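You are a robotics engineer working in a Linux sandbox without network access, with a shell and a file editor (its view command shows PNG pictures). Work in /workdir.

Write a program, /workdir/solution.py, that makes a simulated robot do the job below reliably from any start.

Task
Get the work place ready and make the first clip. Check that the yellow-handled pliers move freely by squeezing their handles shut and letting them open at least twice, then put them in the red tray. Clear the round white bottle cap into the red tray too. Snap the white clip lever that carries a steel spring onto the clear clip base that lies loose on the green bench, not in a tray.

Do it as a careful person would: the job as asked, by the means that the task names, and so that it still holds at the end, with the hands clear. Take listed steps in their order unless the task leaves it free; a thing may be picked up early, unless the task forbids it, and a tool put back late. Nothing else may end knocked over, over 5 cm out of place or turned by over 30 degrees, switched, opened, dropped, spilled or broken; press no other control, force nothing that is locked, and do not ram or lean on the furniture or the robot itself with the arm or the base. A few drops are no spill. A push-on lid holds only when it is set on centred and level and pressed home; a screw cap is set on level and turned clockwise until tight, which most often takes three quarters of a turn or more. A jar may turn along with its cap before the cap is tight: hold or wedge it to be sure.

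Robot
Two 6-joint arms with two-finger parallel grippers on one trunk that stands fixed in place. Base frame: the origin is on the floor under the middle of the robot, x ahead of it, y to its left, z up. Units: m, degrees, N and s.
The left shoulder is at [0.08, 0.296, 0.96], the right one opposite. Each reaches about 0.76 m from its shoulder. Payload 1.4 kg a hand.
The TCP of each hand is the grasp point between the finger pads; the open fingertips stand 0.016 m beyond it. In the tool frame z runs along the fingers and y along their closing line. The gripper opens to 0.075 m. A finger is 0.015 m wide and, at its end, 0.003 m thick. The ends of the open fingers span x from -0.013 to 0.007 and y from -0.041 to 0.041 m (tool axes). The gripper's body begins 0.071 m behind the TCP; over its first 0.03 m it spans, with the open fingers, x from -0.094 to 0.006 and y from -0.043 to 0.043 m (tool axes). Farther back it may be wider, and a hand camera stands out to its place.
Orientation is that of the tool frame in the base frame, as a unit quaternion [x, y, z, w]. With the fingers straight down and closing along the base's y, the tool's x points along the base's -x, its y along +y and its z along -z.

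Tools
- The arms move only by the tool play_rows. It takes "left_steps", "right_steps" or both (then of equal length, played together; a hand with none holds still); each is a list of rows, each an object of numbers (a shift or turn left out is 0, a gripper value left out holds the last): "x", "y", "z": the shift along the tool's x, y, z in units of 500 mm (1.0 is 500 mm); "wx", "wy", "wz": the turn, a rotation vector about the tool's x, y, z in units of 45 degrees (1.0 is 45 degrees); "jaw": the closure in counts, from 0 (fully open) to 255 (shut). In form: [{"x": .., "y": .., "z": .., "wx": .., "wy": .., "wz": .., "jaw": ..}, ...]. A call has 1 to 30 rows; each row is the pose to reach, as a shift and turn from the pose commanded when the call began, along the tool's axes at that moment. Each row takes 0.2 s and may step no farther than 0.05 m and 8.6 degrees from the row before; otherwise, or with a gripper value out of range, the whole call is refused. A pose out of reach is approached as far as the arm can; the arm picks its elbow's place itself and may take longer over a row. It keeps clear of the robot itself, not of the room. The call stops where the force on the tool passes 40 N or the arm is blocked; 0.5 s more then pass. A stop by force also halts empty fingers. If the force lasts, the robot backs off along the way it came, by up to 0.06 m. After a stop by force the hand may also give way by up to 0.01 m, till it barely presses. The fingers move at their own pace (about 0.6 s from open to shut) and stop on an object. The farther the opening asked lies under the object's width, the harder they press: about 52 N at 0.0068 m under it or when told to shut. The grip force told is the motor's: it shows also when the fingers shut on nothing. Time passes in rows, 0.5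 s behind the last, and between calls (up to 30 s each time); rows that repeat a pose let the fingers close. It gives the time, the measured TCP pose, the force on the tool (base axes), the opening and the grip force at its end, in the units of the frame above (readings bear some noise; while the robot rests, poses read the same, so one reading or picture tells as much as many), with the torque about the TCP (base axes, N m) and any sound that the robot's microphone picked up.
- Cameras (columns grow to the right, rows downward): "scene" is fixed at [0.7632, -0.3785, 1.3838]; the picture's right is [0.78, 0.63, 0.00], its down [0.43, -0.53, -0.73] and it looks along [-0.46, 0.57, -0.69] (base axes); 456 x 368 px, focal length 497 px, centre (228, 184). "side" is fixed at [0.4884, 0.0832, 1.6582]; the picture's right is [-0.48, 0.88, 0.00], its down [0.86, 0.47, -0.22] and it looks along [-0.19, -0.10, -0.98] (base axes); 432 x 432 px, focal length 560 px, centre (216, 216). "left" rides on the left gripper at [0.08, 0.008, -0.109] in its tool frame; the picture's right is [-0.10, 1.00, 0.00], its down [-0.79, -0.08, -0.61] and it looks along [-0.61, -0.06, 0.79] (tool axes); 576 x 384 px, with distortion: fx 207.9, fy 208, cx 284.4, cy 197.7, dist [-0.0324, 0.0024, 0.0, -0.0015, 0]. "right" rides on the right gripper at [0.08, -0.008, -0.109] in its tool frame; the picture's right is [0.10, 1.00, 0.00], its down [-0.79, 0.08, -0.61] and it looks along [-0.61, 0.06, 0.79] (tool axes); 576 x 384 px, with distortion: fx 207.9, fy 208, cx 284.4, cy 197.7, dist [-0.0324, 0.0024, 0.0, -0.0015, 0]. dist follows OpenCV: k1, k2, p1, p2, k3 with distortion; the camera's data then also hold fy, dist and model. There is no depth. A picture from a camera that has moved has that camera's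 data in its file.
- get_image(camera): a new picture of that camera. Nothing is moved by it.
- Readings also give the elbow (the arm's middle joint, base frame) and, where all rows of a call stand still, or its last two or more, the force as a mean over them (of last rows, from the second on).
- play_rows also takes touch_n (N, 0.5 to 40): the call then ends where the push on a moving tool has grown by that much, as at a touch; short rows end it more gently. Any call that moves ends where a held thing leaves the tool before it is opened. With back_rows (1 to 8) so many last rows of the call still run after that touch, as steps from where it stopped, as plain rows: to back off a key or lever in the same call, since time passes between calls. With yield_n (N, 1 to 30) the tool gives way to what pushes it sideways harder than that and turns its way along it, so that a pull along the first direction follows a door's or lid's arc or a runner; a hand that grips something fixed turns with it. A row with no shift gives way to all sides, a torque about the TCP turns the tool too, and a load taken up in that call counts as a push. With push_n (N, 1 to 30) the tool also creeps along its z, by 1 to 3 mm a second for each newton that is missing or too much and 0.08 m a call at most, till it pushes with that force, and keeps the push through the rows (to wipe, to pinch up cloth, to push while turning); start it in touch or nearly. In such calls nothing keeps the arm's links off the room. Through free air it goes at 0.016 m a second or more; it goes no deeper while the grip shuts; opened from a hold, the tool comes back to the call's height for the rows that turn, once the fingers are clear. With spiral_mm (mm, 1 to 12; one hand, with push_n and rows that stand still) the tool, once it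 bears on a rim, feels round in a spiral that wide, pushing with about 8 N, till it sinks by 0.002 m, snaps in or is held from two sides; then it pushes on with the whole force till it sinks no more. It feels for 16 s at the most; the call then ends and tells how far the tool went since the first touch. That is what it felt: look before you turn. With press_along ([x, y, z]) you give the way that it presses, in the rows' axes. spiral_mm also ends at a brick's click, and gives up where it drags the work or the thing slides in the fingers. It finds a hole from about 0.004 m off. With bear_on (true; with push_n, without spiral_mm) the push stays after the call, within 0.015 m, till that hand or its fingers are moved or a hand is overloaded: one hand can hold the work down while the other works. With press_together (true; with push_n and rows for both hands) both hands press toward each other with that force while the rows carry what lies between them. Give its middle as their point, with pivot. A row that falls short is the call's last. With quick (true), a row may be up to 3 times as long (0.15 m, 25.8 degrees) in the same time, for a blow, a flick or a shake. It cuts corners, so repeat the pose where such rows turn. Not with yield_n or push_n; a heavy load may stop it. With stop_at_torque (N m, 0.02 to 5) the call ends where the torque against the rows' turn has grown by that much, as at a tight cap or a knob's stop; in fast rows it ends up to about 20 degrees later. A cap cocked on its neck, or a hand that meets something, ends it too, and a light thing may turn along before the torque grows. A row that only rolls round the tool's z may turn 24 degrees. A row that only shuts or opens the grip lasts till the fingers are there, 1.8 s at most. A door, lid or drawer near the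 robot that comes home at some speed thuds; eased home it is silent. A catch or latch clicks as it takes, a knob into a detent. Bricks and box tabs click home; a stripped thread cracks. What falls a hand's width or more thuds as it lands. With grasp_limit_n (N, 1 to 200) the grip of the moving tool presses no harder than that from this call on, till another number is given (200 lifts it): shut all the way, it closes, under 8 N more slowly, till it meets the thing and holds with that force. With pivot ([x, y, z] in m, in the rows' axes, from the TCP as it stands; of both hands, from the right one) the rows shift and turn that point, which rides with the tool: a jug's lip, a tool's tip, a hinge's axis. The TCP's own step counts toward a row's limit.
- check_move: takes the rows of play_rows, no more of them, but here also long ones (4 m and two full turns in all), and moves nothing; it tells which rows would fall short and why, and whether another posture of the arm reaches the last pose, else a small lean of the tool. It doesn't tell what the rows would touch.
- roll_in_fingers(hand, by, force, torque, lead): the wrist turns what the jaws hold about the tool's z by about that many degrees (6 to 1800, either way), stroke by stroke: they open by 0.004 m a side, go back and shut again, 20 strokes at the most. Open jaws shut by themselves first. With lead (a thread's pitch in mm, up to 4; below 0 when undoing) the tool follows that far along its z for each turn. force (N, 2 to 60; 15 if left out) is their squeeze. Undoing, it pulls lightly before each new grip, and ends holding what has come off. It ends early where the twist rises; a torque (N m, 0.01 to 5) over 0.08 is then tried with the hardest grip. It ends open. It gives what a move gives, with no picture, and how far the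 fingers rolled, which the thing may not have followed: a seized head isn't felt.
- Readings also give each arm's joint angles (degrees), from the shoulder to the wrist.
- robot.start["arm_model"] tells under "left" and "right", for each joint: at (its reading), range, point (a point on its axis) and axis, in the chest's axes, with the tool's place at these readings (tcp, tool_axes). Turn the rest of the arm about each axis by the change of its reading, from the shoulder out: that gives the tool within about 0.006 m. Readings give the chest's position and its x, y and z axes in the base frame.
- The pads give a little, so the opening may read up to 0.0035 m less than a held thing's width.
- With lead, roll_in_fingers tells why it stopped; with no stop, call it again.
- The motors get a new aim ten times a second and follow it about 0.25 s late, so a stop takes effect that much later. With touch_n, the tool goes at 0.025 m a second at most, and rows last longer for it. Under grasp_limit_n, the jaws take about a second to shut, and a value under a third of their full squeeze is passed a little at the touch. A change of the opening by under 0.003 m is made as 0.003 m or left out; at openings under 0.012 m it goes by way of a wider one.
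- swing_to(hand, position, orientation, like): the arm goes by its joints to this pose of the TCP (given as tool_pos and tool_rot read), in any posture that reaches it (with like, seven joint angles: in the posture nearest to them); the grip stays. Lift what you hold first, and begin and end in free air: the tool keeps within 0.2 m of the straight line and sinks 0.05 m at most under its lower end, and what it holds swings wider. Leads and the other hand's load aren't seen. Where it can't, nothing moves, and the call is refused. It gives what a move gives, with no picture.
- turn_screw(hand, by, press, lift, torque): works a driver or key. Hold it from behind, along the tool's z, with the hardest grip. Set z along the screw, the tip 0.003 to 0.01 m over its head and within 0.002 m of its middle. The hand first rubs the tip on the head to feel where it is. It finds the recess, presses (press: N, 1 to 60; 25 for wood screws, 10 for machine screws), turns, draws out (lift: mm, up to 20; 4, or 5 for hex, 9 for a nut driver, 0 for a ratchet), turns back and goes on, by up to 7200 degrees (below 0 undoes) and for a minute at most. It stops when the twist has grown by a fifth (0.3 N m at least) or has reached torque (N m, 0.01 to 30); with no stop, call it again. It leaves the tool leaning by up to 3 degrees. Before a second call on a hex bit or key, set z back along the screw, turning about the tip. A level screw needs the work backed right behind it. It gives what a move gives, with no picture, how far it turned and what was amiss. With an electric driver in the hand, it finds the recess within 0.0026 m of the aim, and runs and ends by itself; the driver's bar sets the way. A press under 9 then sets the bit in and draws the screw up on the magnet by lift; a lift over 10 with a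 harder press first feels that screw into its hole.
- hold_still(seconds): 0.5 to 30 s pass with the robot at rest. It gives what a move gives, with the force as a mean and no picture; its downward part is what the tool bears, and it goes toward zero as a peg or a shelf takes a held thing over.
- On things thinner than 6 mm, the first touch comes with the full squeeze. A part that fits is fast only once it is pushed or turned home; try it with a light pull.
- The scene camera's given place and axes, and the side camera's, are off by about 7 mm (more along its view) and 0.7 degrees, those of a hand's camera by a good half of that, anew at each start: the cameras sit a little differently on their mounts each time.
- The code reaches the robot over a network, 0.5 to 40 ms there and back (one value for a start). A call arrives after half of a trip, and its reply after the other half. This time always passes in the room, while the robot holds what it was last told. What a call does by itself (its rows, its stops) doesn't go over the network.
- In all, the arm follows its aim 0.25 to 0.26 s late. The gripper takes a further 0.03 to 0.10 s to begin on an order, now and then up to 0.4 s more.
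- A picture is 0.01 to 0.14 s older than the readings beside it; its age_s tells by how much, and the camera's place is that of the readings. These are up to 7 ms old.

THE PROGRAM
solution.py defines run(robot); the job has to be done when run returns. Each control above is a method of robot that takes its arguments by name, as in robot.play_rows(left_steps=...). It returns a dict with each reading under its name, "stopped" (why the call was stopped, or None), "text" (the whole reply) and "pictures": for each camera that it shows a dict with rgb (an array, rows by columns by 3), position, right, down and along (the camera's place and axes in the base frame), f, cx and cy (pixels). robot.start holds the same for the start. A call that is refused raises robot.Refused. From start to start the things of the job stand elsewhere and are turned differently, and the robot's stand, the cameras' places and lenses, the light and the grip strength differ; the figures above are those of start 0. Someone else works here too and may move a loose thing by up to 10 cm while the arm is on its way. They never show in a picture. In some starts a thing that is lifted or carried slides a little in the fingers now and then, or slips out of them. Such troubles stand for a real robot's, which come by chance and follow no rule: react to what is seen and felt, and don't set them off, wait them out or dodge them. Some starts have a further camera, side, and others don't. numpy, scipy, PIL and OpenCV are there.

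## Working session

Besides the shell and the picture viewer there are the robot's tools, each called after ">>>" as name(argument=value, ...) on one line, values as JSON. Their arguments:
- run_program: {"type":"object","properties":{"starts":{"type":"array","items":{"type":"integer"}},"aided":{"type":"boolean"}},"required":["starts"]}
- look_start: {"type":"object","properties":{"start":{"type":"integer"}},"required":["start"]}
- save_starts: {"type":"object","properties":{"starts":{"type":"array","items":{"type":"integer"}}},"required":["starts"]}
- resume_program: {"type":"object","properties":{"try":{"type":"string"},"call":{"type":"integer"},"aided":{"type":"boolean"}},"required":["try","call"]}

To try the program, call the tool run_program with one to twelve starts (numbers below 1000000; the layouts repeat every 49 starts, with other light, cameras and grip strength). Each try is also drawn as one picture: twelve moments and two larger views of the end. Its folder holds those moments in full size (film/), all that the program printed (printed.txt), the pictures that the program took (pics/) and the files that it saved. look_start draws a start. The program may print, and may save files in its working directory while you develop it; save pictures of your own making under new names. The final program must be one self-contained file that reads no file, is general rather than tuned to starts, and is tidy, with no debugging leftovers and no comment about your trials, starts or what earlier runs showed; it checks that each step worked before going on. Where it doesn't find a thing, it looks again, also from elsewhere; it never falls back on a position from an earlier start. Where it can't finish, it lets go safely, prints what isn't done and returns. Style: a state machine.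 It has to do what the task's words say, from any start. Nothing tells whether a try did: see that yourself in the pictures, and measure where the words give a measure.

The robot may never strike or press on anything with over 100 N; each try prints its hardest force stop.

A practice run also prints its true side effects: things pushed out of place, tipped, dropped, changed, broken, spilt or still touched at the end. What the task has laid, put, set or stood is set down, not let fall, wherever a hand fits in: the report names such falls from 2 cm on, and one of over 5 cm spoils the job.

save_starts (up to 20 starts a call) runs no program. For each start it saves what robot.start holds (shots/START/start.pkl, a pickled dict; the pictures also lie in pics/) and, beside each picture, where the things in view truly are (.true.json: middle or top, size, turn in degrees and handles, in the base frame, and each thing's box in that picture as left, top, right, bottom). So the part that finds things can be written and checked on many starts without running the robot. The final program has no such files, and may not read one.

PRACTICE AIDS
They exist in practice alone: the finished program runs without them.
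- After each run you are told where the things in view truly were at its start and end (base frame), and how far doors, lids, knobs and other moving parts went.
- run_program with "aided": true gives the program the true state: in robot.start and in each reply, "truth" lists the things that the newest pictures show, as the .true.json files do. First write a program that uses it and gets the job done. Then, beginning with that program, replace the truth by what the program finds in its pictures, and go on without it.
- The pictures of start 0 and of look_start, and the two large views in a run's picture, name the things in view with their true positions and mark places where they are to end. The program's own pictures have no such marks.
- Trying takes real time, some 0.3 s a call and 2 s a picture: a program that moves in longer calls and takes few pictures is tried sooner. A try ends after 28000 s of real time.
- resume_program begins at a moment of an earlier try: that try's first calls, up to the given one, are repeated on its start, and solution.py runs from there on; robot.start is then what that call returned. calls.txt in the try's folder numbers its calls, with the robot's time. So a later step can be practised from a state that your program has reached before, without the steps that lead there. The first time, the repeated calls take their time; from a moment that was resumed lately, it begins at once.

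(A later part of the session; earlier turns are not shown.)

>>> run_program(starts=[4,8,16,19,30,31,45,18,20,28,35,44], aided=true)

```text
start 4: the program ran to its end; ended at 555 s after 458 calls; force stops 0; side effects: none; picture: runs/038_start4/film.png
truly, at the start (base frame, m): pliers handle middle [0.395, 0.034, 0.755], turned to -0.0 degrees (shut 0.0, open 18.0); long-nose pliers middle [0.404, 0.058, 0.755], turned 172.0 degrees; reject tray top [0.507, -0.107, 0.754], turned -14.0 degrees; white bottle cap middle [0.54, 0.039, 0.755], turned -61.0 degrees; clear clip base middle [0.642, 0.005, 0.753], turned 54.0 degrees; sprung white clip lever middle [0.486, 0.161, 0.754], turned -135.0 degrees; red reject tray middle [0.507, -0.107, 0.764], turned -14.0 degrees; press lever middle [0.347, 0.531, 0.911], turned to -0.0 degrees (shut 0.0, open 42.0); clip thumb lever middle [0.672, 0.073, 0.758], turned to -0.0 degrees (shut 0.0, open 8.0); small blue basket middle [0.619, 0.371, 0.801], turned 151.0 degrees; spring press middle [0.352, 0.536, 0.789], turned 135.0 degrees
truly, at the end (base frame, m): pliers handle middle [0.484, -0.121, 0.774], turned to -0.0 degrees (shut 0.0, open 18.0); long-nose pliers middle [0.501, -0.102, 0.771], turned 151.0 degrees; reject tray top [0.509, -0.107, 0.754], turned -15.0 degrees; white bottle cap middle [0.545, -0.097, 0.759], turned -102.0 degrees; clear clip base middle [0.642, 0.006, 0.753], turned 85.0 degrees; press lever middle [0.347, 0.531, 0.911], turned to -0.0 degrees (shut 0.0, open 42.0); sprung white clip lever middle [0.486, 0.161, 0.754], turned -135.0 degrees; spring press middle [0.352, 0.536, 0.789], turned 135.0 degrees; small blue basket middle [0.619, 0.371, 0.801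], turned 151.0 degrees
truly, parts that move: pliers handle turns from 0 (shut) to 18 (open) degrees: -0 at the start, -0 to 18.5 on the way, -0 at the end; press lever turns from 0 (shut) to 42 (open) degrees: -0 at the start, -0 to -0 on the way, -0 at the end; clip thumb lever turns from 0 (shut) to 8 (open) degrees: -0 at the start, -0 to -0 on the way, -0 at the end; clip thumb lever turns from 0 (shut) to 8 (open) degrees: -0 at the start, -0 to -0 on the way, -0 at the end; clip thumb lever turns from 0 (shut) to 8 (open) degrees: -0 at the start, -0 to -0 on the way, -0 at the end; clip thumb lever turns from 0 (shut) to 8 (open) degrees: -0 at the start, -0 to -0 on the way, -0 at the end; clip thumb lever turns from 0 (shut) to 8 (open) degrees: -0 at the start, -0 to -0 on the way, -0 at the end; clip thumb lever turns from 0 (shut) to 8 (open) degrees: -0 at the start, -0 to -0 on the way, -0 at the end
Setback in snapping the lever onto the base: the base cannot be reached
Setback in snapping the lever onto the base: the place of the base has changed
Setback in snapping the lever onto the base: the base cannot be reached
Setback in snapping the lever onto the base: the place of the base has changed
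Setback in snapping the lever onto the base: the base cannot be reached
Not done: snapping the lever onto the base

start 8: the program ran to its end; ended at 671 s after 534 calls; force stops 0; side effects: none; picture: runs/038_start8/film.png
truly, at the start (base frame, m): pliers handle middle [0.386, 0.028, 0.755], turned to -0.0 degrees (shut 0.0, open 18.0); long-nose pliers middle [0.383, 0.054, 0.755], turned -159.0 degrees; reject tray top [0.499, -0.189, 0.754], turned 70.0 degrees; white bottle cap middle [0.566, -0.066, 0.755], turned -48.0 degrees; clear clip base middle [0.546, 0.038, 0.753], turned 155.0 degrees; red reject tray middle [0.499, -0.189, 0.764], turned 70.0 degrees; sprung white clip lever middle [0.416, 0.161, 0.754], turned -135.0 degrees; clip thumb lever middle [0.601, 0.073, 0.758], turned to -0.0 degrees (shut 0.0, open 8.0); finished spring clip middle [0.599, 0.072, 0.757], turned -159.0 degrees; clip thumb lever middle [0.635, 0.039, 0.758], turned to -0.0 degrees (shut 0.0, open 8.0); clip thumb lever middle [0.666, 0.009, 0.758], turned to -0.0 degrees (shut 0.0, open 8.0); yellow parts tray middle [0.653, 0.059, 0.759], turned 135.0 degrees; clip thumb lever middle [0.638, 0.107, 0.758], turned to -0.0 degrees (shut 0.0, open 8.0); finished spring clip middle [0.636, 0.105, 0.757], turned -132.0 degrees
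truly, at the end (base frame, m): pliers handle middle [0.494, -0.203, 0.772], turned to -0.0 degrees (shut 0.0, open 18.0); long-nose pliers middle [0.47, -0.195, 0.772], turned -94.0 degrees; reject tray top [0.499, -0.189, 0.754], turned 70.0 degrees; white bottle cap middle [0.521, -0.17, 0.759], turned -8.0 degrees; clear clip base middle [0.553, 0.029, 0.753], turned 115.0 degrees; small blue basket middle [0.548, 0.371, 0.801], turned 151.0 degrees; sprung white clip lever middle [0.416, 0.161, 0.754], turned -135.0 degrees; red reject tray middle [0.499, -0.189, 0.764], turned 70.0 degrees
truly, parts that move: pliers handle turns from 0 (shut) to 18 (open) degrees: -0 at the start, -0 to 18.5 on the way, -0 at the end; clip thumb lever turns from 0 (shut) to 8 (open) degrees: -0 at the start, -0 to -0 on the way, -0 at the end; clip thumb lever turns from 0 (shut) to 8 (open) degrees: -0 at the start, -0 to -0 on the way, -0 at the end; clip thumb lever turns from 0 (shut) to 8 (open) degrees: -0 at the start, -0 to -0 on the way, -0 at the end; clip thumb lever turns from 0 (shut) to 8 (open) degrees: -0 at the start, -0 to -0 on the way, -0 at the end; clip thumb lever turns from 0 (shut) to 8 (open) degrees: -0 at the start, -0 to -0 on the way, -0 at the end; clip thumb lever turns from 0 (shut) to 8 (open) degrees: -0 at the start, -0 to -0 on the way, -0 at the end; clip thumb lever turns from 0 (shut) to 8 (open) degrees: -0 at the start, -0 to -0 on the way, -0 at the end
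Setback in snapping the lever onto the base: the base cannot be reached
Setback in snapping the lever onto the base: the base cannot be reached
Setback in snapping the lever onto the base: the place of the base has changed
Setback in snapping the lever onto the base: the place of the base has changed
Setback in snapping the lever onto the base: the place of the base has changed
Not done: snapping the lever onto the base

start 16: the program ran to its end; ended at 314 s after 222 calls; force stops 0; side effects: base tipped; base was pushed out of place; picture: runs/038_start16/film.png
truly, at the start (base frame, m): pliers handle middle [0.455, -0.024, 0.755], turned to -0.0 degrees (shut 0.0, open 18.0); long-nose pliers middle [0.476, -0.009, 0.755], turned 139.0 degrees; reject tray top [0.661, -0.177, 0.754], turned 16.0 degrees; white bottle cap middle [0.542, -0.084, 0.755], turned -39.0 degrees; clear clip base middle [0.601, 0.067, 0.753], turned -73.0 degrees; sprung white clip lever middle [0.522, 0.126, 0.754], turned -135.0 degrees; press lever middle [0.383, 0.496, 0.911], turned to -0.0 degrees (shut 0.0, open 42.0)
truly, at the end (base frame, m): pliers handle middle [0.676, -0.172, 0.772], turned to -0.0 degrees (shut 0.0, open 18.0); long-nose pliers middle [0.684, -0.197, 0.773], turned 33.0 degrees; reject tray top [0.662, -0.178, 0.754], turned 16.0 degrees; white bottle cap middle [0.647, -0.163, 0.759], turned -41.0 degrees; clear clip base middle [0.587, 0.066, 0.757], turned -76.0 degrees; press lever middle [0.383, 0.496, 0.911], turned to -0.0 degrees (shut 0.0, open 42.0); spring press middle [0.387, 0.5, 0.789], turned 135.0 degrees
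truly, parts that move: pliers handle turns from 0 (shut) to 18 (open) degrees: -0 at the start, -0 to 18.5 on the way, -0 at the end; press lever turns from 0 (shut) to 42 (open) degrees: -0 at the start, -0 to -0 on the way, -0 at the end; clip thumb lever turns from 0 (shut) to 8 (open) degrees: -0 at the start, -0 to -0 on the way, -0 at the end; clip thumb lever turns from 0 (shut) to 8 (open) degrees: -0 at the start, -0 to -0 on the way, -0 at the end; clip thumb lever turns from 0 (shut) to 8 (open) degrees: -0 at the start, -0 to -0 on the way, -0 at the end; clip thumb lever turns from 0 (shut) to 8 (open) degrees: -0 at the start, -0 to -0 on the way, -0 at the end; clip thumb lever turns from 0 (shut) to 8 (open) degrees: -0 at the start, -0 to -0 on the way, -0 at the end; clip thumb lever turns from 0 (shut) to 8 (open) degrees: -0 at the start, -0 to -0 on the way, -0 at the end
Setback in snapping the lever onto the base: the place of the base has changed
Setback in snapping the lever onto the base: the place of the base has changed
Setback in snapping the lever onto the base: the place of the base has changed
Setback in snapping the lever onto the base: the place of the base has changed
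Setback in snapping the lever onto the base: the place of the base has changed
Not done: snapping the lever onto the base

start 19: the program ran to its end; ended at 913 s after 756 calls; force stops 0; side effects: none; picture: runs/038_start19/film.png
truly, at the start (base frame, m): pliers handle middle [0.407, 0.108, 0.755], turned to -0.0 degrees (shut 0.0, open 18.0); long-nose pliers middle [0.407, 0.082, 0.755], turned 14.0 degrees; reject tray top [0.596, -0.086, 0.754], turned 123.0 degrees; white bottle cap middle [0.628, 0.003, 0.755], turned -43.0 degrees; clear clip base middle [0.584, 0.05, 0.753], turned 17.0 degrees; sprung white clip lever middle [0.486, 0.161, 0.754], turned -135.0 degrees; press lever middle [0.347, 0.531, 0.911], turned to -0.0 degrees (shut 0.0, open 42.0); red reject tray middle [0.596, -0.086, 0.764], turned 123.0 degrees; spring press middle [0.352, 0.536, 0.789], turned 135.0 degrees
truly, at the end (base frame, m): pliers handle middle [0.61, -0.095, 0.772], turned to -0.0 degrees (shut 0.0, open 18.0); long-nose pliers middle [0.588, -0.108, 0.772], turned -44.0 degrees; reject tray top [0.595, -0.085, 0.754], turned 123.0 degrees; white bottle cap middle [0.581, 0.054, 0.755], turned -172.0 degrees; clear clip base middle [0.591, 0.075, 0.753], turned -3.0 degrees; press lever middle [0.347, 0.531, 0.911], turned to -0.0 degrees (shut 0.0, open 42.0); sprung white clip lever middle [0.486, 0.161, 0.754], turned -135.0 degrees; spring press middle [0.352, 0.536, 0.789], turned 135.0 degrees; small blue basket middle [0.619, 0.371, 0.801], turned 151.0 degrees
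truly, parts that move: pliers handle turns from 0 (shut) to 18 (open) degrees: -0 at the start, -0 to 18.5 on the way, -0 at the end; press lever turns from 0 (shut) to 42 (open) degrees: -0 at the start, -0 to -0 on the way, -0 at the end; clip thumb lever turns from 0 (shut) to 8 (open) degrees: -0 at the start, -0 to -0 on the way, -0 at the end; clip thumb lever turns from 0 (shut) to 8 (open) degrees: -0 at the start, -0 to -0 on the way, -0 at the end; clip thumb lever turns from 0 (shut) to 8 (open) degrees: -0 at the start, -0 to -0 on the way, -0 at the end; clip thumb lever turns from 0 (shut) to 8 (open) degrees: -0 at the start, -0 to -0 on the way, -0 at the end; clip thumb lever turns from 0 (shut) to 8 (open) degrees: -0 at the start, -0 to -0 on the way, -0 at the end
Setback in snapping the lever onto the base: the fingers missed the base
Setback in snapping the lever onto the base: the fingers missed the base
Setback in snapping the lever onto the base: the fingers did not get down to the base
Setback in snapping the lever onto the base: the fingers missed the base
Setback in snapping the lever onto the base: the fingers missed the base
Not done: putting the cap in the tray; snapping the lever onto the base

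start 30: the program ran to its end; ended at 655 s after 668 calls; force stops 0; side effects: none; picture: runs/038_start30/film.png
truly, at the start (base frame, m): pliers handle middle [0.359, -0.028, 0.755], turned to -0.0 degrees (shut 0.0, open 18.0); long-nose pliers middle [0.368, -0.052, 0.755], turned 34.0 degrees; reject tray top [0.524, -0.197, 0.754], turned 100.0 degrees; white bottle cap middle [0.646, -0.08, 0.755], turned 75.0 degrees; clear clip base middle [0.435, 0.16, 0.753], turned 143.0 degrees; sprung white clip lever middle [0.451, 0.126, 0.754], turned -135.0 degrees; red reject tray middle [0.524, -0.197, 0.764], turned 100.0 degrees; press lever middle [0.312, 0.496, 0.911], turned to -0.0 degrees (shut 0.0, open 42.0); small blue basket middle [0.583, 0.336, 0.801], turned 151.0 degrees; spring press middle [0.316, 0.5, 0.789], turned 135.0 degrees; clip thumb lever middle [0.637, 0.038, 0.758], turned to -0.0 degrees (shut 0.0, open 8.0); clip thumb lever middle [0.673, 0.072, 0.758], turned to -0.0 degrees (shut 0.0, open 8.0)
truly, at the end (base frame, m): pliers handle middle [0.501, -0.18, 0.774], turned to -0.0 degrees (shut 0.0, open 18.0); long-nose pliers middle [0.526, -0.187, 0.771], turned 87.0 degrees; reject tray top [0.524, -0.197, 0.754], turned 100.0 degrees; white bottle cap middle [0.548, -0.219, 0.759], turned 28.0 degrees; clear clip base middle [0.435, 0.139, 0.753], turned 156.0 degrees; press lever middle [0.312, 0.496, 0.911], turned to -0.0 degrees (shut 0.0, open 42.0); small blue basket middle [0.583, 0.336, 0.801], turned 151.0 degrees; spring press middle [0.316, 0.5, 0.789], turned 135.0 degrees; sprung white clip lever middle [0.437, 0.138, 0.754], turned 157.0 degrees; steel clip spring middle [0.442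, 0.136, 0.754], turned 157.0 degrees; red reject tray middle [0.524, -0.197, 0.764], turned 100.0 degrees
truly, parts that move: pliers handle turns from 0 (shut) to 18 (open) degrees: -0 at the start, -0 to 18.5 on the way, -0 at the end; press lever turns from 0 (shut) to 42 (open) degrees: -0 at the start, -0 to -0 on the way, -0 at the end; clip thumb lever turns from 0 (shut) to 8 (open) degrees: -0 at the start, -0 to -0 on the way, -0 at the end; clip thumb lever turns from 0 (shut) to 8 (open) degrees: -0 at the start, -0 to -0 on the way, -0 at the end; clip thumb lever turns from 0 (shut) to 8 (open) degrees: -0 at the start, -0 to -0 on the way, -0 at the end; clip thumb lever turns from 0 (shut) to 8 (open) degrees: -0 at the start, -0 to -0 on the way, -0 at the end; clip thumb lever turns from 0 (shut) to 8 (open) degrees: -0 at the start, -0 to -0 on the way, -0 at the end; clip thumb lever turns from 0 (shut) to 8 (open) degrees: -0 at the start, -0 to -0 on the way, -0 at the end
Setback in checking the pliers: the place of the pliers has changed
Setback in putting the pliers in the tray: right arm: the pliers slipped out of the fingers
Setback in putting the pliers in the tray: right arm: the pliers slipped out of the fingers
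Setback in putting the cap in the tray: the place of the cap has changed
The job is done.

start 31: the program ran to its end; ended at 374 s after 318 calls; force stops 0; side effects: none; picture: runs/038_start31/film.png
truly, at the start (base frame, m): pliers handle middle [0.412, 0.014, 0.755], turned to -0.0 degrees (shut 0.0, open 18.0); long-nose pliers middle [0.427, 0.035, 0.755], turned 159.0 degrees; reject tray top [0.555, -0.108, 0.754], turned -23.0 degrees; white bottle cap middle [0.68, -0.037, 0.755], turned -179.0 degrees; clear clip base middle [0.519, 0.153, 0.753], turned 174.0 degrees; sprung white clip lever middle [0.486, 0.161, 0.754], turned -135.0 degrees; red reject tray middle [0.555, -0.108, 0.764], turned -23.0 degrees; press lever middle [0.347, 0.531, 0.911], turned to -0.0 degrees (shut 0.0, open 42.0); small blue basket middle [0.619, 0.371, 0.801], turned 151.0 degrees; clip thumb lever middle [0.672, 0.073, 0.758], turned to -0.0 degrees (shut 0.0, open 8.0); spring press middle [0.352, 0.536, 0.789], turned 135.0 degrees
truly, at the end (base frame, m): pliers handle middle [0.526, -0.12, 0.774], turned to -0.0 degrees (shut 0.0, open 18.0); long-nose pliers middle [0.546, -0.104, 0.771], turned 141.0 degrees; reject tray top [0.555, -0.108, 0.754], turned -23.0 degrees; white bottle cap middle [0.589, -0.099, 0.759], turned -152.0 degrees; clear clip base middle [0.461, 0.109, 0.753], turned 51.0 degrees; press lever middle [0.347, 0.531, 0.911], turned to -0.0 degrees (shut 0.0, open 42.0); spring press middle [0.352, 0.536, 0.789], turned 135.0 degrees; small blue basket middle [0.619, 0.371, 0.801], turned 151.0 degrees; sprung white clip lever middle [0.459, 0.107, 0.754], turned 51.0 degrees; steel clip spring middle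 [0.456, 0.103, 0.754], turned 51.0 degrees
truly, parts that move: pliers handle turns from 0 (shut) to 18 (open) degrees: -0 at the start, -0 to 18.5 on the way, -0 at the end; press lever turns from 0 (shut) to 42 (open) degrees: -0 at the start, -0 to -0 on the way, -0 at the end; clip thumb lever turns from 0 (shut) to 8 (open) degrees: -0 at the start, -0 to -0 on the way, -0 at the end; clip thumb lever turns from 0 (shut) to 8 (open) degrees: -0 at the start, -0 to -0 on the way, -0 at the end; clip thumb lever turns from 0 (shut) to 8 (open) degrees: -0 at the start, -0 to -0 on the way, -0 at the end; clip thumb lever turns from 0 (shut) to 8 (open) degrees: -0 at the start, -0 to -0 on the way, -0 at the end; clip thumb lever turns from 0 (shut) to 8 (open) degrees: -0 at the start, -0 to -0 on the way, -0 at the end; clip thumb lever turns from 0 (shut) to 8 (open) degrees: -0 at the start, -0 to -0 on the way, -0 at the end
Setback in putting the cap in the tray: the place of the cap has changed
The job is done.

start 45: the program ran to its end; ended at 271 s after 232 calls; force stops 0; side effects: base was pushed out of place; picture: runs/038_start45/film.png
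truly, at the start (base frame, m): pliers handle middle [0.37, -0.032, 0.755], turned to -0.0 degrees (shut 0.0, open 18.0); long-nose pliers middle [0.352, -0.013, 0.755], turned -123.0 degrees; reject tray top [0.571, -0.153, 0.754], turned 132.0 degrees; white bottle cap middle [0.671, -0.091, 0.755], turned -135.0 degrees; clear clip base middle [0.5, 0.085, 0.753], turned 104.0 degrees; sprung white clip lever middle [0.451, 0.126, 0.754], turned -135.0 degrees; red reject tray middle [0.571, -0.153, 0.764], turned 132.0 degrees; press lever middle [0.312, 0.496, 0.911], turned to -0.0 degrees (shut 0.0, open 42.0); clip thumb lever middle [0.637, 0.038, 0.758], turned to -0.0 degrees (shut 0.0, open 8.0); clip thumb lever middle [0.671, 0.004, 0.758], turned to -0.0 degrees (shut 0.0, open 8.0); finished spring clip middle [0.669, 0.002, 0.757], turned -127.0 degrees; small blue basket middle [0.583, 0.336, 0.801], turned 151.0 degrees; clip thumb lever middle [0.701, -0.026, 0.758], turned to -0.0 degrees (shut 0.0, open 8.0); finished spring clip middle [0.701, -0.029, 0.757], turned -99.0 degrees
truly, at the end (base frame, m): pliers handle middle [0.6, -0.15, 0.773], turned to -0.0 degrees (shut 0.0, open 18.0); long-nose pliers middle [0.575, -0.158, 0.77], turned -59.0 degrees; reject tray top [0.571, -0.153, 0.754], turned 132.0 degrees; white bottle cap middle [0.63, -0.072, 0.755], turned -106.0 degrees; clear clip base middle [0.407, 0.088, 0.753], turned 142.0 degrees; press lever middle [0.312, 0.496, 0.911], turned to -0.0 degrees (shut 0.0, open 42.0); small blue basket middle [0.583, 0.336, 0.801], turned 151.0 degrees; spring press middle [0.316, 0.5, 0.789], turned 135.0 degrees; sprung white clip lever middle [0.41, 0.086, 0.754], turned 143.0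 degrees; steel clip spring middle [0.414, 0.083, 0.754], turned 143.0 degrees
truly, parts that move: pliers handle turns from 0 (shut) to 18 (open) degrees: -0 at the start, -0 to 18.5 on the way, -0 at the end; press lever turns from 0 (shut) to 42 (open) degrees: -0 at the start, -0 to -0 on the way, -0 at the end; clip thumb lever turns from 0 (shut) to 8 (open) degrees: -0 at the start, -0 to -0 on the way, -0 at the end; clip thumb lever turns from 0 (shut) to 8 (open) degrees: -0 at the start, -0 to -0 on the way, -0 at the end; clip thumb lever turns from 0 (shut) to 8 (open) degrees: -0 at the start, -0 to -0 on the way, -0 at the end; clip thumb lever turns from 0 (shut) to 8 (open) degrees: -0 at the start, -0 to -0 on the way, -0 at the end; clip thumb lever turns from 0 (shut) to 8 (open) degrees: -0 at the start, -0 to -0 on the way, -0 at the end; clip thumb lever turns from 0 (shut) to 8 (open) degrees: -0 at the start, -0 to -0 on the way, -0 at the end
Setback in putting the cap in the tray: the place of the cap has changed
Setback in snapping the lever onto the base: the place of the base has changed
The job is done.

start 18: the program ran to its end; ended at 326 s after 268 calls; force stops 0; side effects: none; picture: runs/038_start18/film.png
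truly, at the start (base frame, m): pliers handle middle [0.363, 0.037, 0.755], turned to -0.0 degrees (shut 0.0, open 18.0); long-nose pliers middle [0.389, 0.035, 0.755], turned 100.0 degrees; reject tray top [0.505, -0.15, 0.754], turned -109.0 degrees; white bottle cap middle [0.558, 0.001, 0.755], turned -121.0 degrees; clear clip base middle [0.406, 0.192, 0.753], turned -63.0 degrees; sprung white clip lever middle [0.416, 0.161, 0.754], turned -135.0 degrees; red reject tray middle [0.505, -0.15, 0.764], turned -109.0 degrees; clip thumb lever middle [0.601, 0.073, 0.758], turned to -0.0 degrees (shut 0.0, open 8.0); small blue basket middle [0.548, 0.371, 0.801], turned 151.0 degrees; press lever middle [0.277, 0.531, 0.911], turned to -0.0 degrees (shut 0.0, open 42.0); clip thumb lever middle [0.638, 0.107, 0.758], turned to -0.0 degrees (shut 0.0, open 8.0); clip thumb lever middle [0.635, 0.039, 0.758], turned to -0.0 degrees (shut 0.0, open 8.0); clip thumb lever middle [0.666, 0.009, 0.758], turned to -0.0 degrees (shut 0.0, open 8.0); yellow parts tray middle [0.653, 0.059, 0.759], turned 135.0 degrees; spring press middle [0.281, 0.536, 0.789], turned 135.0 degrees; clip thumb lever middle [0.67, 0.075, 0.758], turned to -0.0 degrees (shut 0.0, open 8.0)
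truly, at the end (base frame, m): pliers handle middle [0.501, -0.164, 0.772], turned to -0.0 degrees (shut 0.0, open 18.0); long-nose pliers middle [0.477, -0.157, 0.772], turned -92.0 degrees; reject tray top [0.505, -0.15, 0.754], turned -109.0 degrees; white bottle cap middle [0.534, -0.129, 0.759], turned -97.0 degrees; clear clip base middle [0.342, 0.151, 0.753], turned 61.0 degrees; press lever middle [0.277, 0.531, 0.911], turned to -0.0 degrees (shut 0.0, open 42.0); small blue basket middle [0.548, 0.371, 0.801], turned 151.0 degrees; sprung white clip lever middle [0.341, 0.149, 0.754], turned 61.0 degrees; steel clip spring middle [0.339, 0.144, 0.754], turned 61.0 degrees; spring press middle [0.281, 0.536, 0.789], turned 135.0 degrees
truly, parts that move: pliers handle turns from 0 (shut) to 18 (open) degrees: -0 at the start, -0 to 18.5 on the way, -0 at the end; clip thumb lever turns from 0 (shut) to 8 (open) degrees: -0 at the start, -0 to -0 on the way, -0 at the end; press lever turns from 0 (shut) to 42 (open) degrees: -0 at the start, -0 to -0 on the way, -0 at the end; clip thumb lever turns from 0 (shut) to 8 (open) degrees: -0 at the start, -0 to -0 on the way, -0 at the end; clip thumb lever turns from 0 (shut) to 8 (open) degrees: -0 at the start, -0 to -0 on the way, -0 at the end; clip thumb lever turns from 0 (shut) to 8 (open) degrees: -0 at the start, -0 to -0 on the way, -0 at the end; clip thumb lever turns from 0 (shut) to 8 (open) degrees: -0 at the start, -0 to -0 on the way, -0 at the end; clip thumb lever turns from 0 (shut) to 8 (open) degrees: -0 at the start, -0 to -0 on the way, -0 at the end
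Setback in putting the pliers in the tray: the place of the pliers has changed
The job is done.

start 20: the program ran to its end; ended at 379 s after 341 calls; force stops 0; side effects: none; picture: runs/038_start20/film.png
truly, at the start (base frame, m): pliers handle middle [0.331, 0.074, 0.755], turned to -0.0 degrees (shut 0.0, open 18.0); long-nose pliers middle [0.305, 0.068, 0.755], turned -63.0 degrees; reject tray top [0.503, -0.116, 0.754], turned 52.0 degrees; white bottle cap middle [0.48, 0.066, 0.755], turned -168.0 degrees; clear clip base middle [0.399, 0.138, 0.753], turned 64.0 degrees; sprung white clip lever middle [0.416, 0.161, 0.754], turned -135.0 degrees; red reject tray middle [0.503, -0.116, 0.764], turned 52.0 degrees; clip thumb lever middle [0.601, 0.073, 0.758], turned to -0.0 degrees (shut 0.0, open 8.0); small blue basket middle [0.548, 0.371, 0.801], turned 151.0 degrees; clip thumb lever middle [0.638, 0.107, 0.758], turned to -0.0 degrees (shut 0.0, open 8.0); clip thumb lever middle [0.635, 0.039, 0.758], turned to -0.0 degrees (shut 0.0, open 8.0); yellow parts tray middle [0.653, 0.059, 0.759], turned 135.0 degrees; clip thumb lever middle [0.67, 0.075, 0.758], turned to -0.0 degrees (shut 0.0, open 8.0); spring press middle [0.281, 0.536, 0.789], turned 135.0 degrees; clip thumb lever middle [0.666, 0.009, 0.758], turned to -0.0 degrees (shut 0.0, open 8.0)
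truly, at the end (base frame, m): pliers handle middle [0.493, -0.138, 0.774], turned to -0.0 degrees (shut 0.0, open 18.0); long-nose pliers middle [0.472, -0.123, 0.774], turned -113.0 degrees; reject tray top [0.504, -0.116, 0.754], turned 52.0 degrees; white bottle cap middle [0.529, -0.112, 0.759], turned -169.0 degrees; clear clip base middle [0.372, 0.127, 0.753], turned 57.0 degrees; press lever middle [0.277, 0.531, 0.911], turned to -0.0 degrees (shut 0.0, open 42.0); small blue basket middle [0.548, 0.371, 0.801], turned 151.0 degrees; sprung white clip lever middle [0.37, 0.125, 0.754], turned 59.0 degrees; steel clip spring middle [0.368, 0.121, 0.754], turned 59.0 degrees; spring press middle [0.281, 0.536, 0.789], turned 135.0 degrees
truly, parts that move: pliers handle turns from 0 (shut) to 18 (open) degrees: -0 at the start, -0 to 18.5 on the way, -0 at the end; clip thumb lever turns from 0 (shut) to 8 (open) degrees: -0 at the start, -0 to -0 on the way, -0 at the end; clip thumb lever turns from 0 (shut) to 8 (open) degrees: -0 at the start, -0 to -0 on the way, -0 at the end; clip thumb lever turns from 0 (shut) to 8 (open) degrees: -0 at the start, -0 to -0 on the way, -0 at the end; clip thumb lever turns from 0 (shut) to 8 (open) degrees: -0 at the start, -0 to -0 on the way, -0 at the end; clip thumb lever turns from 0 (shut) to 8 (open) degrees: -0 at the start, -0 to -0 on the way, -0 at the end; clip thumb lever turns from 0 (shut) to 8 (open) degrees: -0 at the start, -0 to -0 on the way, -0 at the end; press lever turns from 0 (shut) to 42 (open) degrees: -0 at the start, -0 to -0 on the way, -0 at the end
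Setback in checking the pliers: left arm: a pose was out of reach
Setback in checking the pliers: left arm: a pose was out of reach
Setback in checking the pliers: left arm: a pose was out of reach
Setback in checking the pliers: left arm: a pose was out of reach
Setback in checking the pliers: left arm: a pose was out of reach
Not done: checking the pliers

start 28: the program ran to its end; ended at 365 s after 285 calls; force stops 0; side effects: none; picture: runs/038_start28/film.png
truly, at the start (base frame, m): pliers handle middle [0.432, -0.034, 0.755], turned to -0.0 degrees (shut 0.0, open 18.0); long-nose pliers middle [0.426, -0.059, 0.755], turned 2.0 degrees; reject tray top [0.609, -0.114, 0.754], turned -33.0 degrees; white bottle cap middle [0.569, 0.002, 0.755], turned -132.0 degrees; clear clip base middle [0.426, 0.148, 0.753], turned -158.0 degrees; sprung white clip lever middle [0.451, 0.126, 0.754], turned -135.0 degrees; clip thumb lever middle [0.637, 0.038, 0.758], turned to -0.0 degrees (shut 0.0, open 8.0); press lever middle [0.312, 0.496, 0.911], turned to -0.0 degrees (shut 0.0, open 42.0); red reject tray middle [0.609, -0.114, 0.764], turned -33.0 degrees; small blue basket middle [0.583, 0.336, 0.801], turned 151.0 degrees; clip thumb lever middle [0.673, 0.072, 0.758], turned to -0.0 degrees (shut 0.0, open 8.0); finished spring clip middle [0.671, 0.07, 0.757], turned -132.0 degrees; clip thumb lever middle [0.671, 0.004, 0.758], turned to -0.0 degrees (shut 0.0, open 8.0); spring press middle [0.316, 0.5, 0.789], turned 135.0 degrees; yellow parts tray middle [0.688, 0.023, 0.759], turned 135.0 degrees
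truly, at the end (base frame, m): pliers handle middle [0.623, -0.12, 0.772], turned to -0.0 degrees (shut 0.0, open 18.0); long-nose pliers middle [0.608, -0.142, 0.772], turned -20.0 degrees; reject tray top [0.609, -0.114, 0.754], turned -33.0 degrees; white bottle cap middle [0.597, -0.087, 0.759], turned -71.0 degrees; clear clip base middle [0.426, 0.148, 0.753], turned -158.0 degrees; press lever middle [0.312, 0.496, 0.911], turned to -0.0 degrees (shut 0.0, open 42.0); small blue basket middle [0.583, 0.339, 0.801], turned 150.0 degrees; spring press middle [0.316, 0.5, 0.789], turned 135.0 degrees; sprung white clip lever middle [0.451, 0.126, 0.754], turned -135.0 degrees
truly, parts that move: pliers handle turns from 0 (shut) to 18 (open) degrees: -0 at the start, -0 to 18.5 on the way, -0 at the end; clip thumb lever turns from 0 (shut) to 8 (open) degrees: -0 at the start, -0 to -0 on the way, -0 at the end; press lever turns from 0 (shut) to 42 (open) degrees: -0 at the start, -0 to -0 on the way, -0 at the end; clip thumb lever turns from 0 (shut) to 8 (open) degrees: -0 at the start, -0 to -0 on the way, -0 at the end; clip thumb lever turns from 0 (shut) to 8 (open) degrees: -0 at the start, -0 to -0 on the way, -0 at the end; clip thumb lever turns from 0 (shut) to 8 (open) degrees: -0 at the start, -0 to -0 on the way, -0 at the end; clip thumb lever turns from 0 (shut) to 8 (open) degrees: -0 at the start, -0 to -0 on the way, -0 at the end; clip thumb lever turns from 0 (shut) to 8 (open) degrees: -0 at the start, -0 to -0 on the way, -0 at the end
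Setback in snapping the lever onto the base: the place of the base has changed
Setback in snapping the lever onto the base: the place of the base has changed
Setback in snapping the lever onto the base: the place of the base has changed
Setback in snapping the lever onto the base: the place of the base has changed
Setback in snapping the lever onto the base: the place of the base has changed
Not done: snapping the lever onto the base

start 35: the program ran to its end; ended at 430 s after 296 calls; force stops 0; side effects: none; picture: runs/038_start35/film.png
truly, at the start (base frame, m): pliers handle middle [0.449, 0.022, 0.755], turned to -0.0 degrees (shut 0.0, open 18.0); long-nose pliers middle [0.437, 0.045, 0.755], turned -138.0 degrees; reject tray top [0.462, -0.081, 0.754], turned -114.0 degrees; white bottle cap middle [0.588, 0.033, 0.755], turned -97.0 degrees; clear clip base middle [0.389, 0.202, 0.753], turned 111.0 degrees; red reject tray middle [0.462, -0.081, 0.764], turned -114.0 degrees; sprung white clip lever middle [0.451, 0.197, 0.754], turned -135.0 degrees; clip thumb lever middle [0.637, 0.109, 0.758], turned to -0.0 degrees (shut 0.0, open 8.0); small blue basket middle [0.583, 0.407, 0.801], turned 151.0 degrees; clip thumb lever middle [0.673, 0.142, 0.758], turned to -0.0 degrees (shut 0.0, open 8.0); clip thumb lever middle [0.671, 0.075, 0.758], turned to -0.0 degrees (shut 0.0, open 8.0); yellow parts tray middle [0.688, 0.094, 0.759], turned 135.0 degrees
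truly, at the end (base frame, m): pliers handle middle [0.417, 0.024, 0.755], turned to -0.0 degrees (shut 0.0, open 18.0); long-nose pliers middle [0.436, 0.005, 0.755], turned 59.0 degrees; reject tray top [0.462, -0.081, 0.754], turned -114.0 degrees; white bottle cap middle [0.469, -0.071, 0.759], turned -97.0 degrees; clear clip base middle [0.386, 0.203, 0.753], turned 109.0 degrees; sprung white clip lever middle [0.387, 0.201, 0.754], turned 110.0 degrees; steel clip spring middle [0.388, 0.196, 0.754], turned 110.0 degrees; small blue basket middle [0.583, 0.407, 0.801], turned 151.0 degrees
truly, parts that move: pliers handle turns from 0 (shut) to 18 (open) degrees: -0 at the start, -0 to 18.5 on the way, -0 at the end; clip thumb lever turns from 0 (shut) to 8 (open) degrees: -0 at the start, -0 to -0 on the way, -0 at the end; clip thumb lever turns from 0 (shut) to 8 (open) degrees: -0 at the start, -0 to -0 on the way, -0 at the end; clip thumb lever turns from 0 (shut) to 8 (open) degrees: -0 at the start, -0 to -0 on the way, -0 at the end; clip thumb lever turns from 0 (shut) to 8 (open) degrees: -0 at the start, -0 to -0 on the way, -0 at the end; clip thumb lever turns from 0 (shut) to 8 (open) degrees: -0 at the start, -0 to -0 on the way, -0 at the end; clip thumb lever turns from 0 (shut) to 8 (open) degrees: -0 at the start, -0 to -0 on the way, -0 at the end; press lever turns from 0 (shut) to 42 (open) degrees: -0 at the start, -0 to -0 on the way, -0 at the end
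Setback in putting the pliers in the tray: the place of the pliers has changed
Setback in putting the pliers in the tray: the place of the pliers has changed
Setback in putting the pliers in the tray: the place of the pliers has changed
Setback in putting the pliers in the tray: the place of the pliers has changed
Setback in putting the pliers in the tray: the place of the pliers has changed
Not done: putting the pliers in the tray

start 44: the program crashed; ended at 1009 s after 1427 calls; force stops 0; side effects: lever is still touched; picture: runs/038_start44/film.png
truly, at the start (base frame, m): pliers handle middle [0.375, 0.084, 0.755], turned to -0.0 degrees (shut 0.0, open 18.0); long-nose pliers middle [0.35, 0.089, 0.755], turned -87.0 degrees; reject tray top [0.409, -0.148, 0.754], turned -21.0 degrees; white bottle cap middle [0.526, 0.095, 0.755], turned 147.0 degrees; clear clip base middle [0.56, 0.021, 0.753], turned -114.0 degrees; red reject tray middle [0.409, -0.148, 0.764], turned -21.0 degrees; sprung white clip lever middle [0.558, 0.12, 0.754], turned -180.0 degrees; clip thumb lever middle [0.627, -0.073, 0.758], turned to -0.0 degrees (shut 0.0, open 8.0); clip thumb lever middle [0.627, -0.121, 0.758], turned to -0.0 degrees (shut 0.0, open 8.0); clip thumb lever middle [0.627, -0.164, 0.758], turned to -0.0 degrees (shut 0.0, open 8.0); yellow parts tray middle [0.653, -0.12, 0.759], turned 90.0 degrees
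truly, at the end (base frame, m): pliers handle middle [0.39, -0.146, 0.773], turned to -0.0 degrees (shut 0.0, open 18.0); long-nose pliers middle [0.399, -0.122, 0.773], turned 174.0 degrees; reject tray top [0.409, -0.148, 0.754], turned -20.0 degrees; white bottle cap middle [0.427, -0.173, 0.759], turned 168.0 degrees; clear clip base middle [0.484, 0.134, 0.753], turned -120.0 degrees; steel clip spring middle [0.481, 0.123, 0.756], turned 59.0 degrees; sprung white clip lever middle [0.483, 0.128, 0.758], turned 59.0 degrees; finished spring clip middle [0.624, -0.072, 0.757], turned 156.0 degrees; clip thumb lever middle [0.627, -0.073, 0.758], turned to -0.0 degrees (shut 0.0, open 8.0); finished spring clip middle [0.674, -0.076, 0.757], turned -177.0 degrees; clip thumb lever middle [0.677, -0.075, 0.758], turned to -0.0 degrees (shut 0.0, open 8.0); red reject tray middle [0.409, -0.148, 0.764], turned -20.0 degrees; finished spring clip middle [0.624, -0.122, 0.757], turned -172.0 degrees; clip thumb lever middle [0.627, -0.121, 0.758], turned to -0.0 degrees (shut 0.0, open 8.0); yellow parts tray middle [0.653, -0.12, 0.759], turned 90.0 degrees; finished spring clip middle [0.674, -0.12, 0.757], turned 177.0 degrees
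truly, parts that move: pliers handle turns from 0 (shut) to 18 (open) degrees: -0 at the start, -0 to 18.5 on the way, -0 at the end; clip thumb lever turns from 0 (shut) to 8 (open) degrees: -0 at the start, -0 to -0 on the way, -0 at the end; clip thumb lever turns from 0 (shut) to 8 (open) degrees: -0 at the start, -0 to -0 on the way, -0 at the end; clip thumb lever turns from 0 (shut) to 8 (open) degrees: -0 at the start, -0 to -0 on the way, -0 at the end; clip thumb lever turns from 0 (shut) to 8 (open) degrees: -0 at the start, -0 to -0 on the way, -0 at the end; clip thumb lever turns from 0 (shut) to 8 (open) degrees: -0 at the start, -0 to -0 on the way, -0 at the end; clip thumb lever turns from 0 (shut) to 8 (open) degrees: -0 at the start, -0 to -0 on the way, -0 at the end; clip thumb lever turns from 0 (shut) to 8 (open) degrees: -0 at the start, -0 to -0 on the way, -0 at the end
Setback in snapping the lever onto the base: the fingers missed the base
Setback in snapping the lever onto the base: the posts did not enter the lever's notches
Setback in snapping the lever onto the base: the posts did not enter the lever's notches
Traceback (most recent call last):
  File "solution.py", line 1723, in run
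    try: _run0(robot)
         ~~~~~^^^^^^^
  File "solution.py", line 1714, in run
    job.run()
    ~~~~~~~^^
  File "solution.py", line 1570, in run
    action()
    ~~~~~~^^
  File "solution.py", line 1621, in make_clip
    self.snapped = seating.run()
                   ~~~~~~~~~~~^^
  File "solution.py", line 1307, in run
    if any(self.dips_in() for _ in range(3)):
       ~~~^^^^^^^^^^^^^^^^^^^^^^^^^^^^^^^^^^
  File "solution.py", line 1307, in <genexpr>
    if any(self.dips_in() for _ in range(3)):
           ~~~~~~~~~~~~^^
  File "solution.py", line 1667, in new
    t=_time.process_time(); r=old(self,*a,**k); after(self,r,_time.process_time()-t,*a,**k); return r
                              ~~~^^^^^^^^^^^^^
  File "solution.py", line 1276, in dips_in
    self.line_up(self.odds.aim(), HOVER, 0.33 * MM)
    ~~~~~~~~~~~~^^^^^^^^^^^^^^^^^^^^^^^^^^^^^^^^^^^
  File "solution.py", line 1667, in new
    t=_time.process_time(); r=old(self,*a,**k); after(self,r,_time.process_time()-t,*a,**k); return r
                              ~~~^^^^^^^^^^^^^
  File "solution.py", line 1244, in line_up
    self.see_base_end()
    ~~~~~~~~~~~~~~~~~^^
  File "solution.py", line 1217, in see_base_end
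    shift = self.base_end_from(place)
  File "solution.py", line 1702, in _b
    s.last=r=_bf(s,p); return r
             ~~~^^^^^
  File "solution.py", line 1211, in base_end_from
    match = Match(self.eyes.view(self.arm.hand), BASE.parts(place), margin=10)
                  ~~~~~~~~~~~~~~^^^^^^^^^^^^^^^
  File "solution.py", line 724, in view
    view = View(name, self.robot.get_image(camera=name)["pictures"][name])
                      ~~~~~~~~~~~~~~~~~~~~^^^^^^^^^^^^^
  File "solution.py", line 1649, in f
    if time.time()-s.t0>globals().get('WALL',2700): raise RuntimeError('wall limit')
                                                    ^^^^^^^^^^^^^^^^^^^^^^^^^^^^^^^^
RuntimeError: wall limit
```

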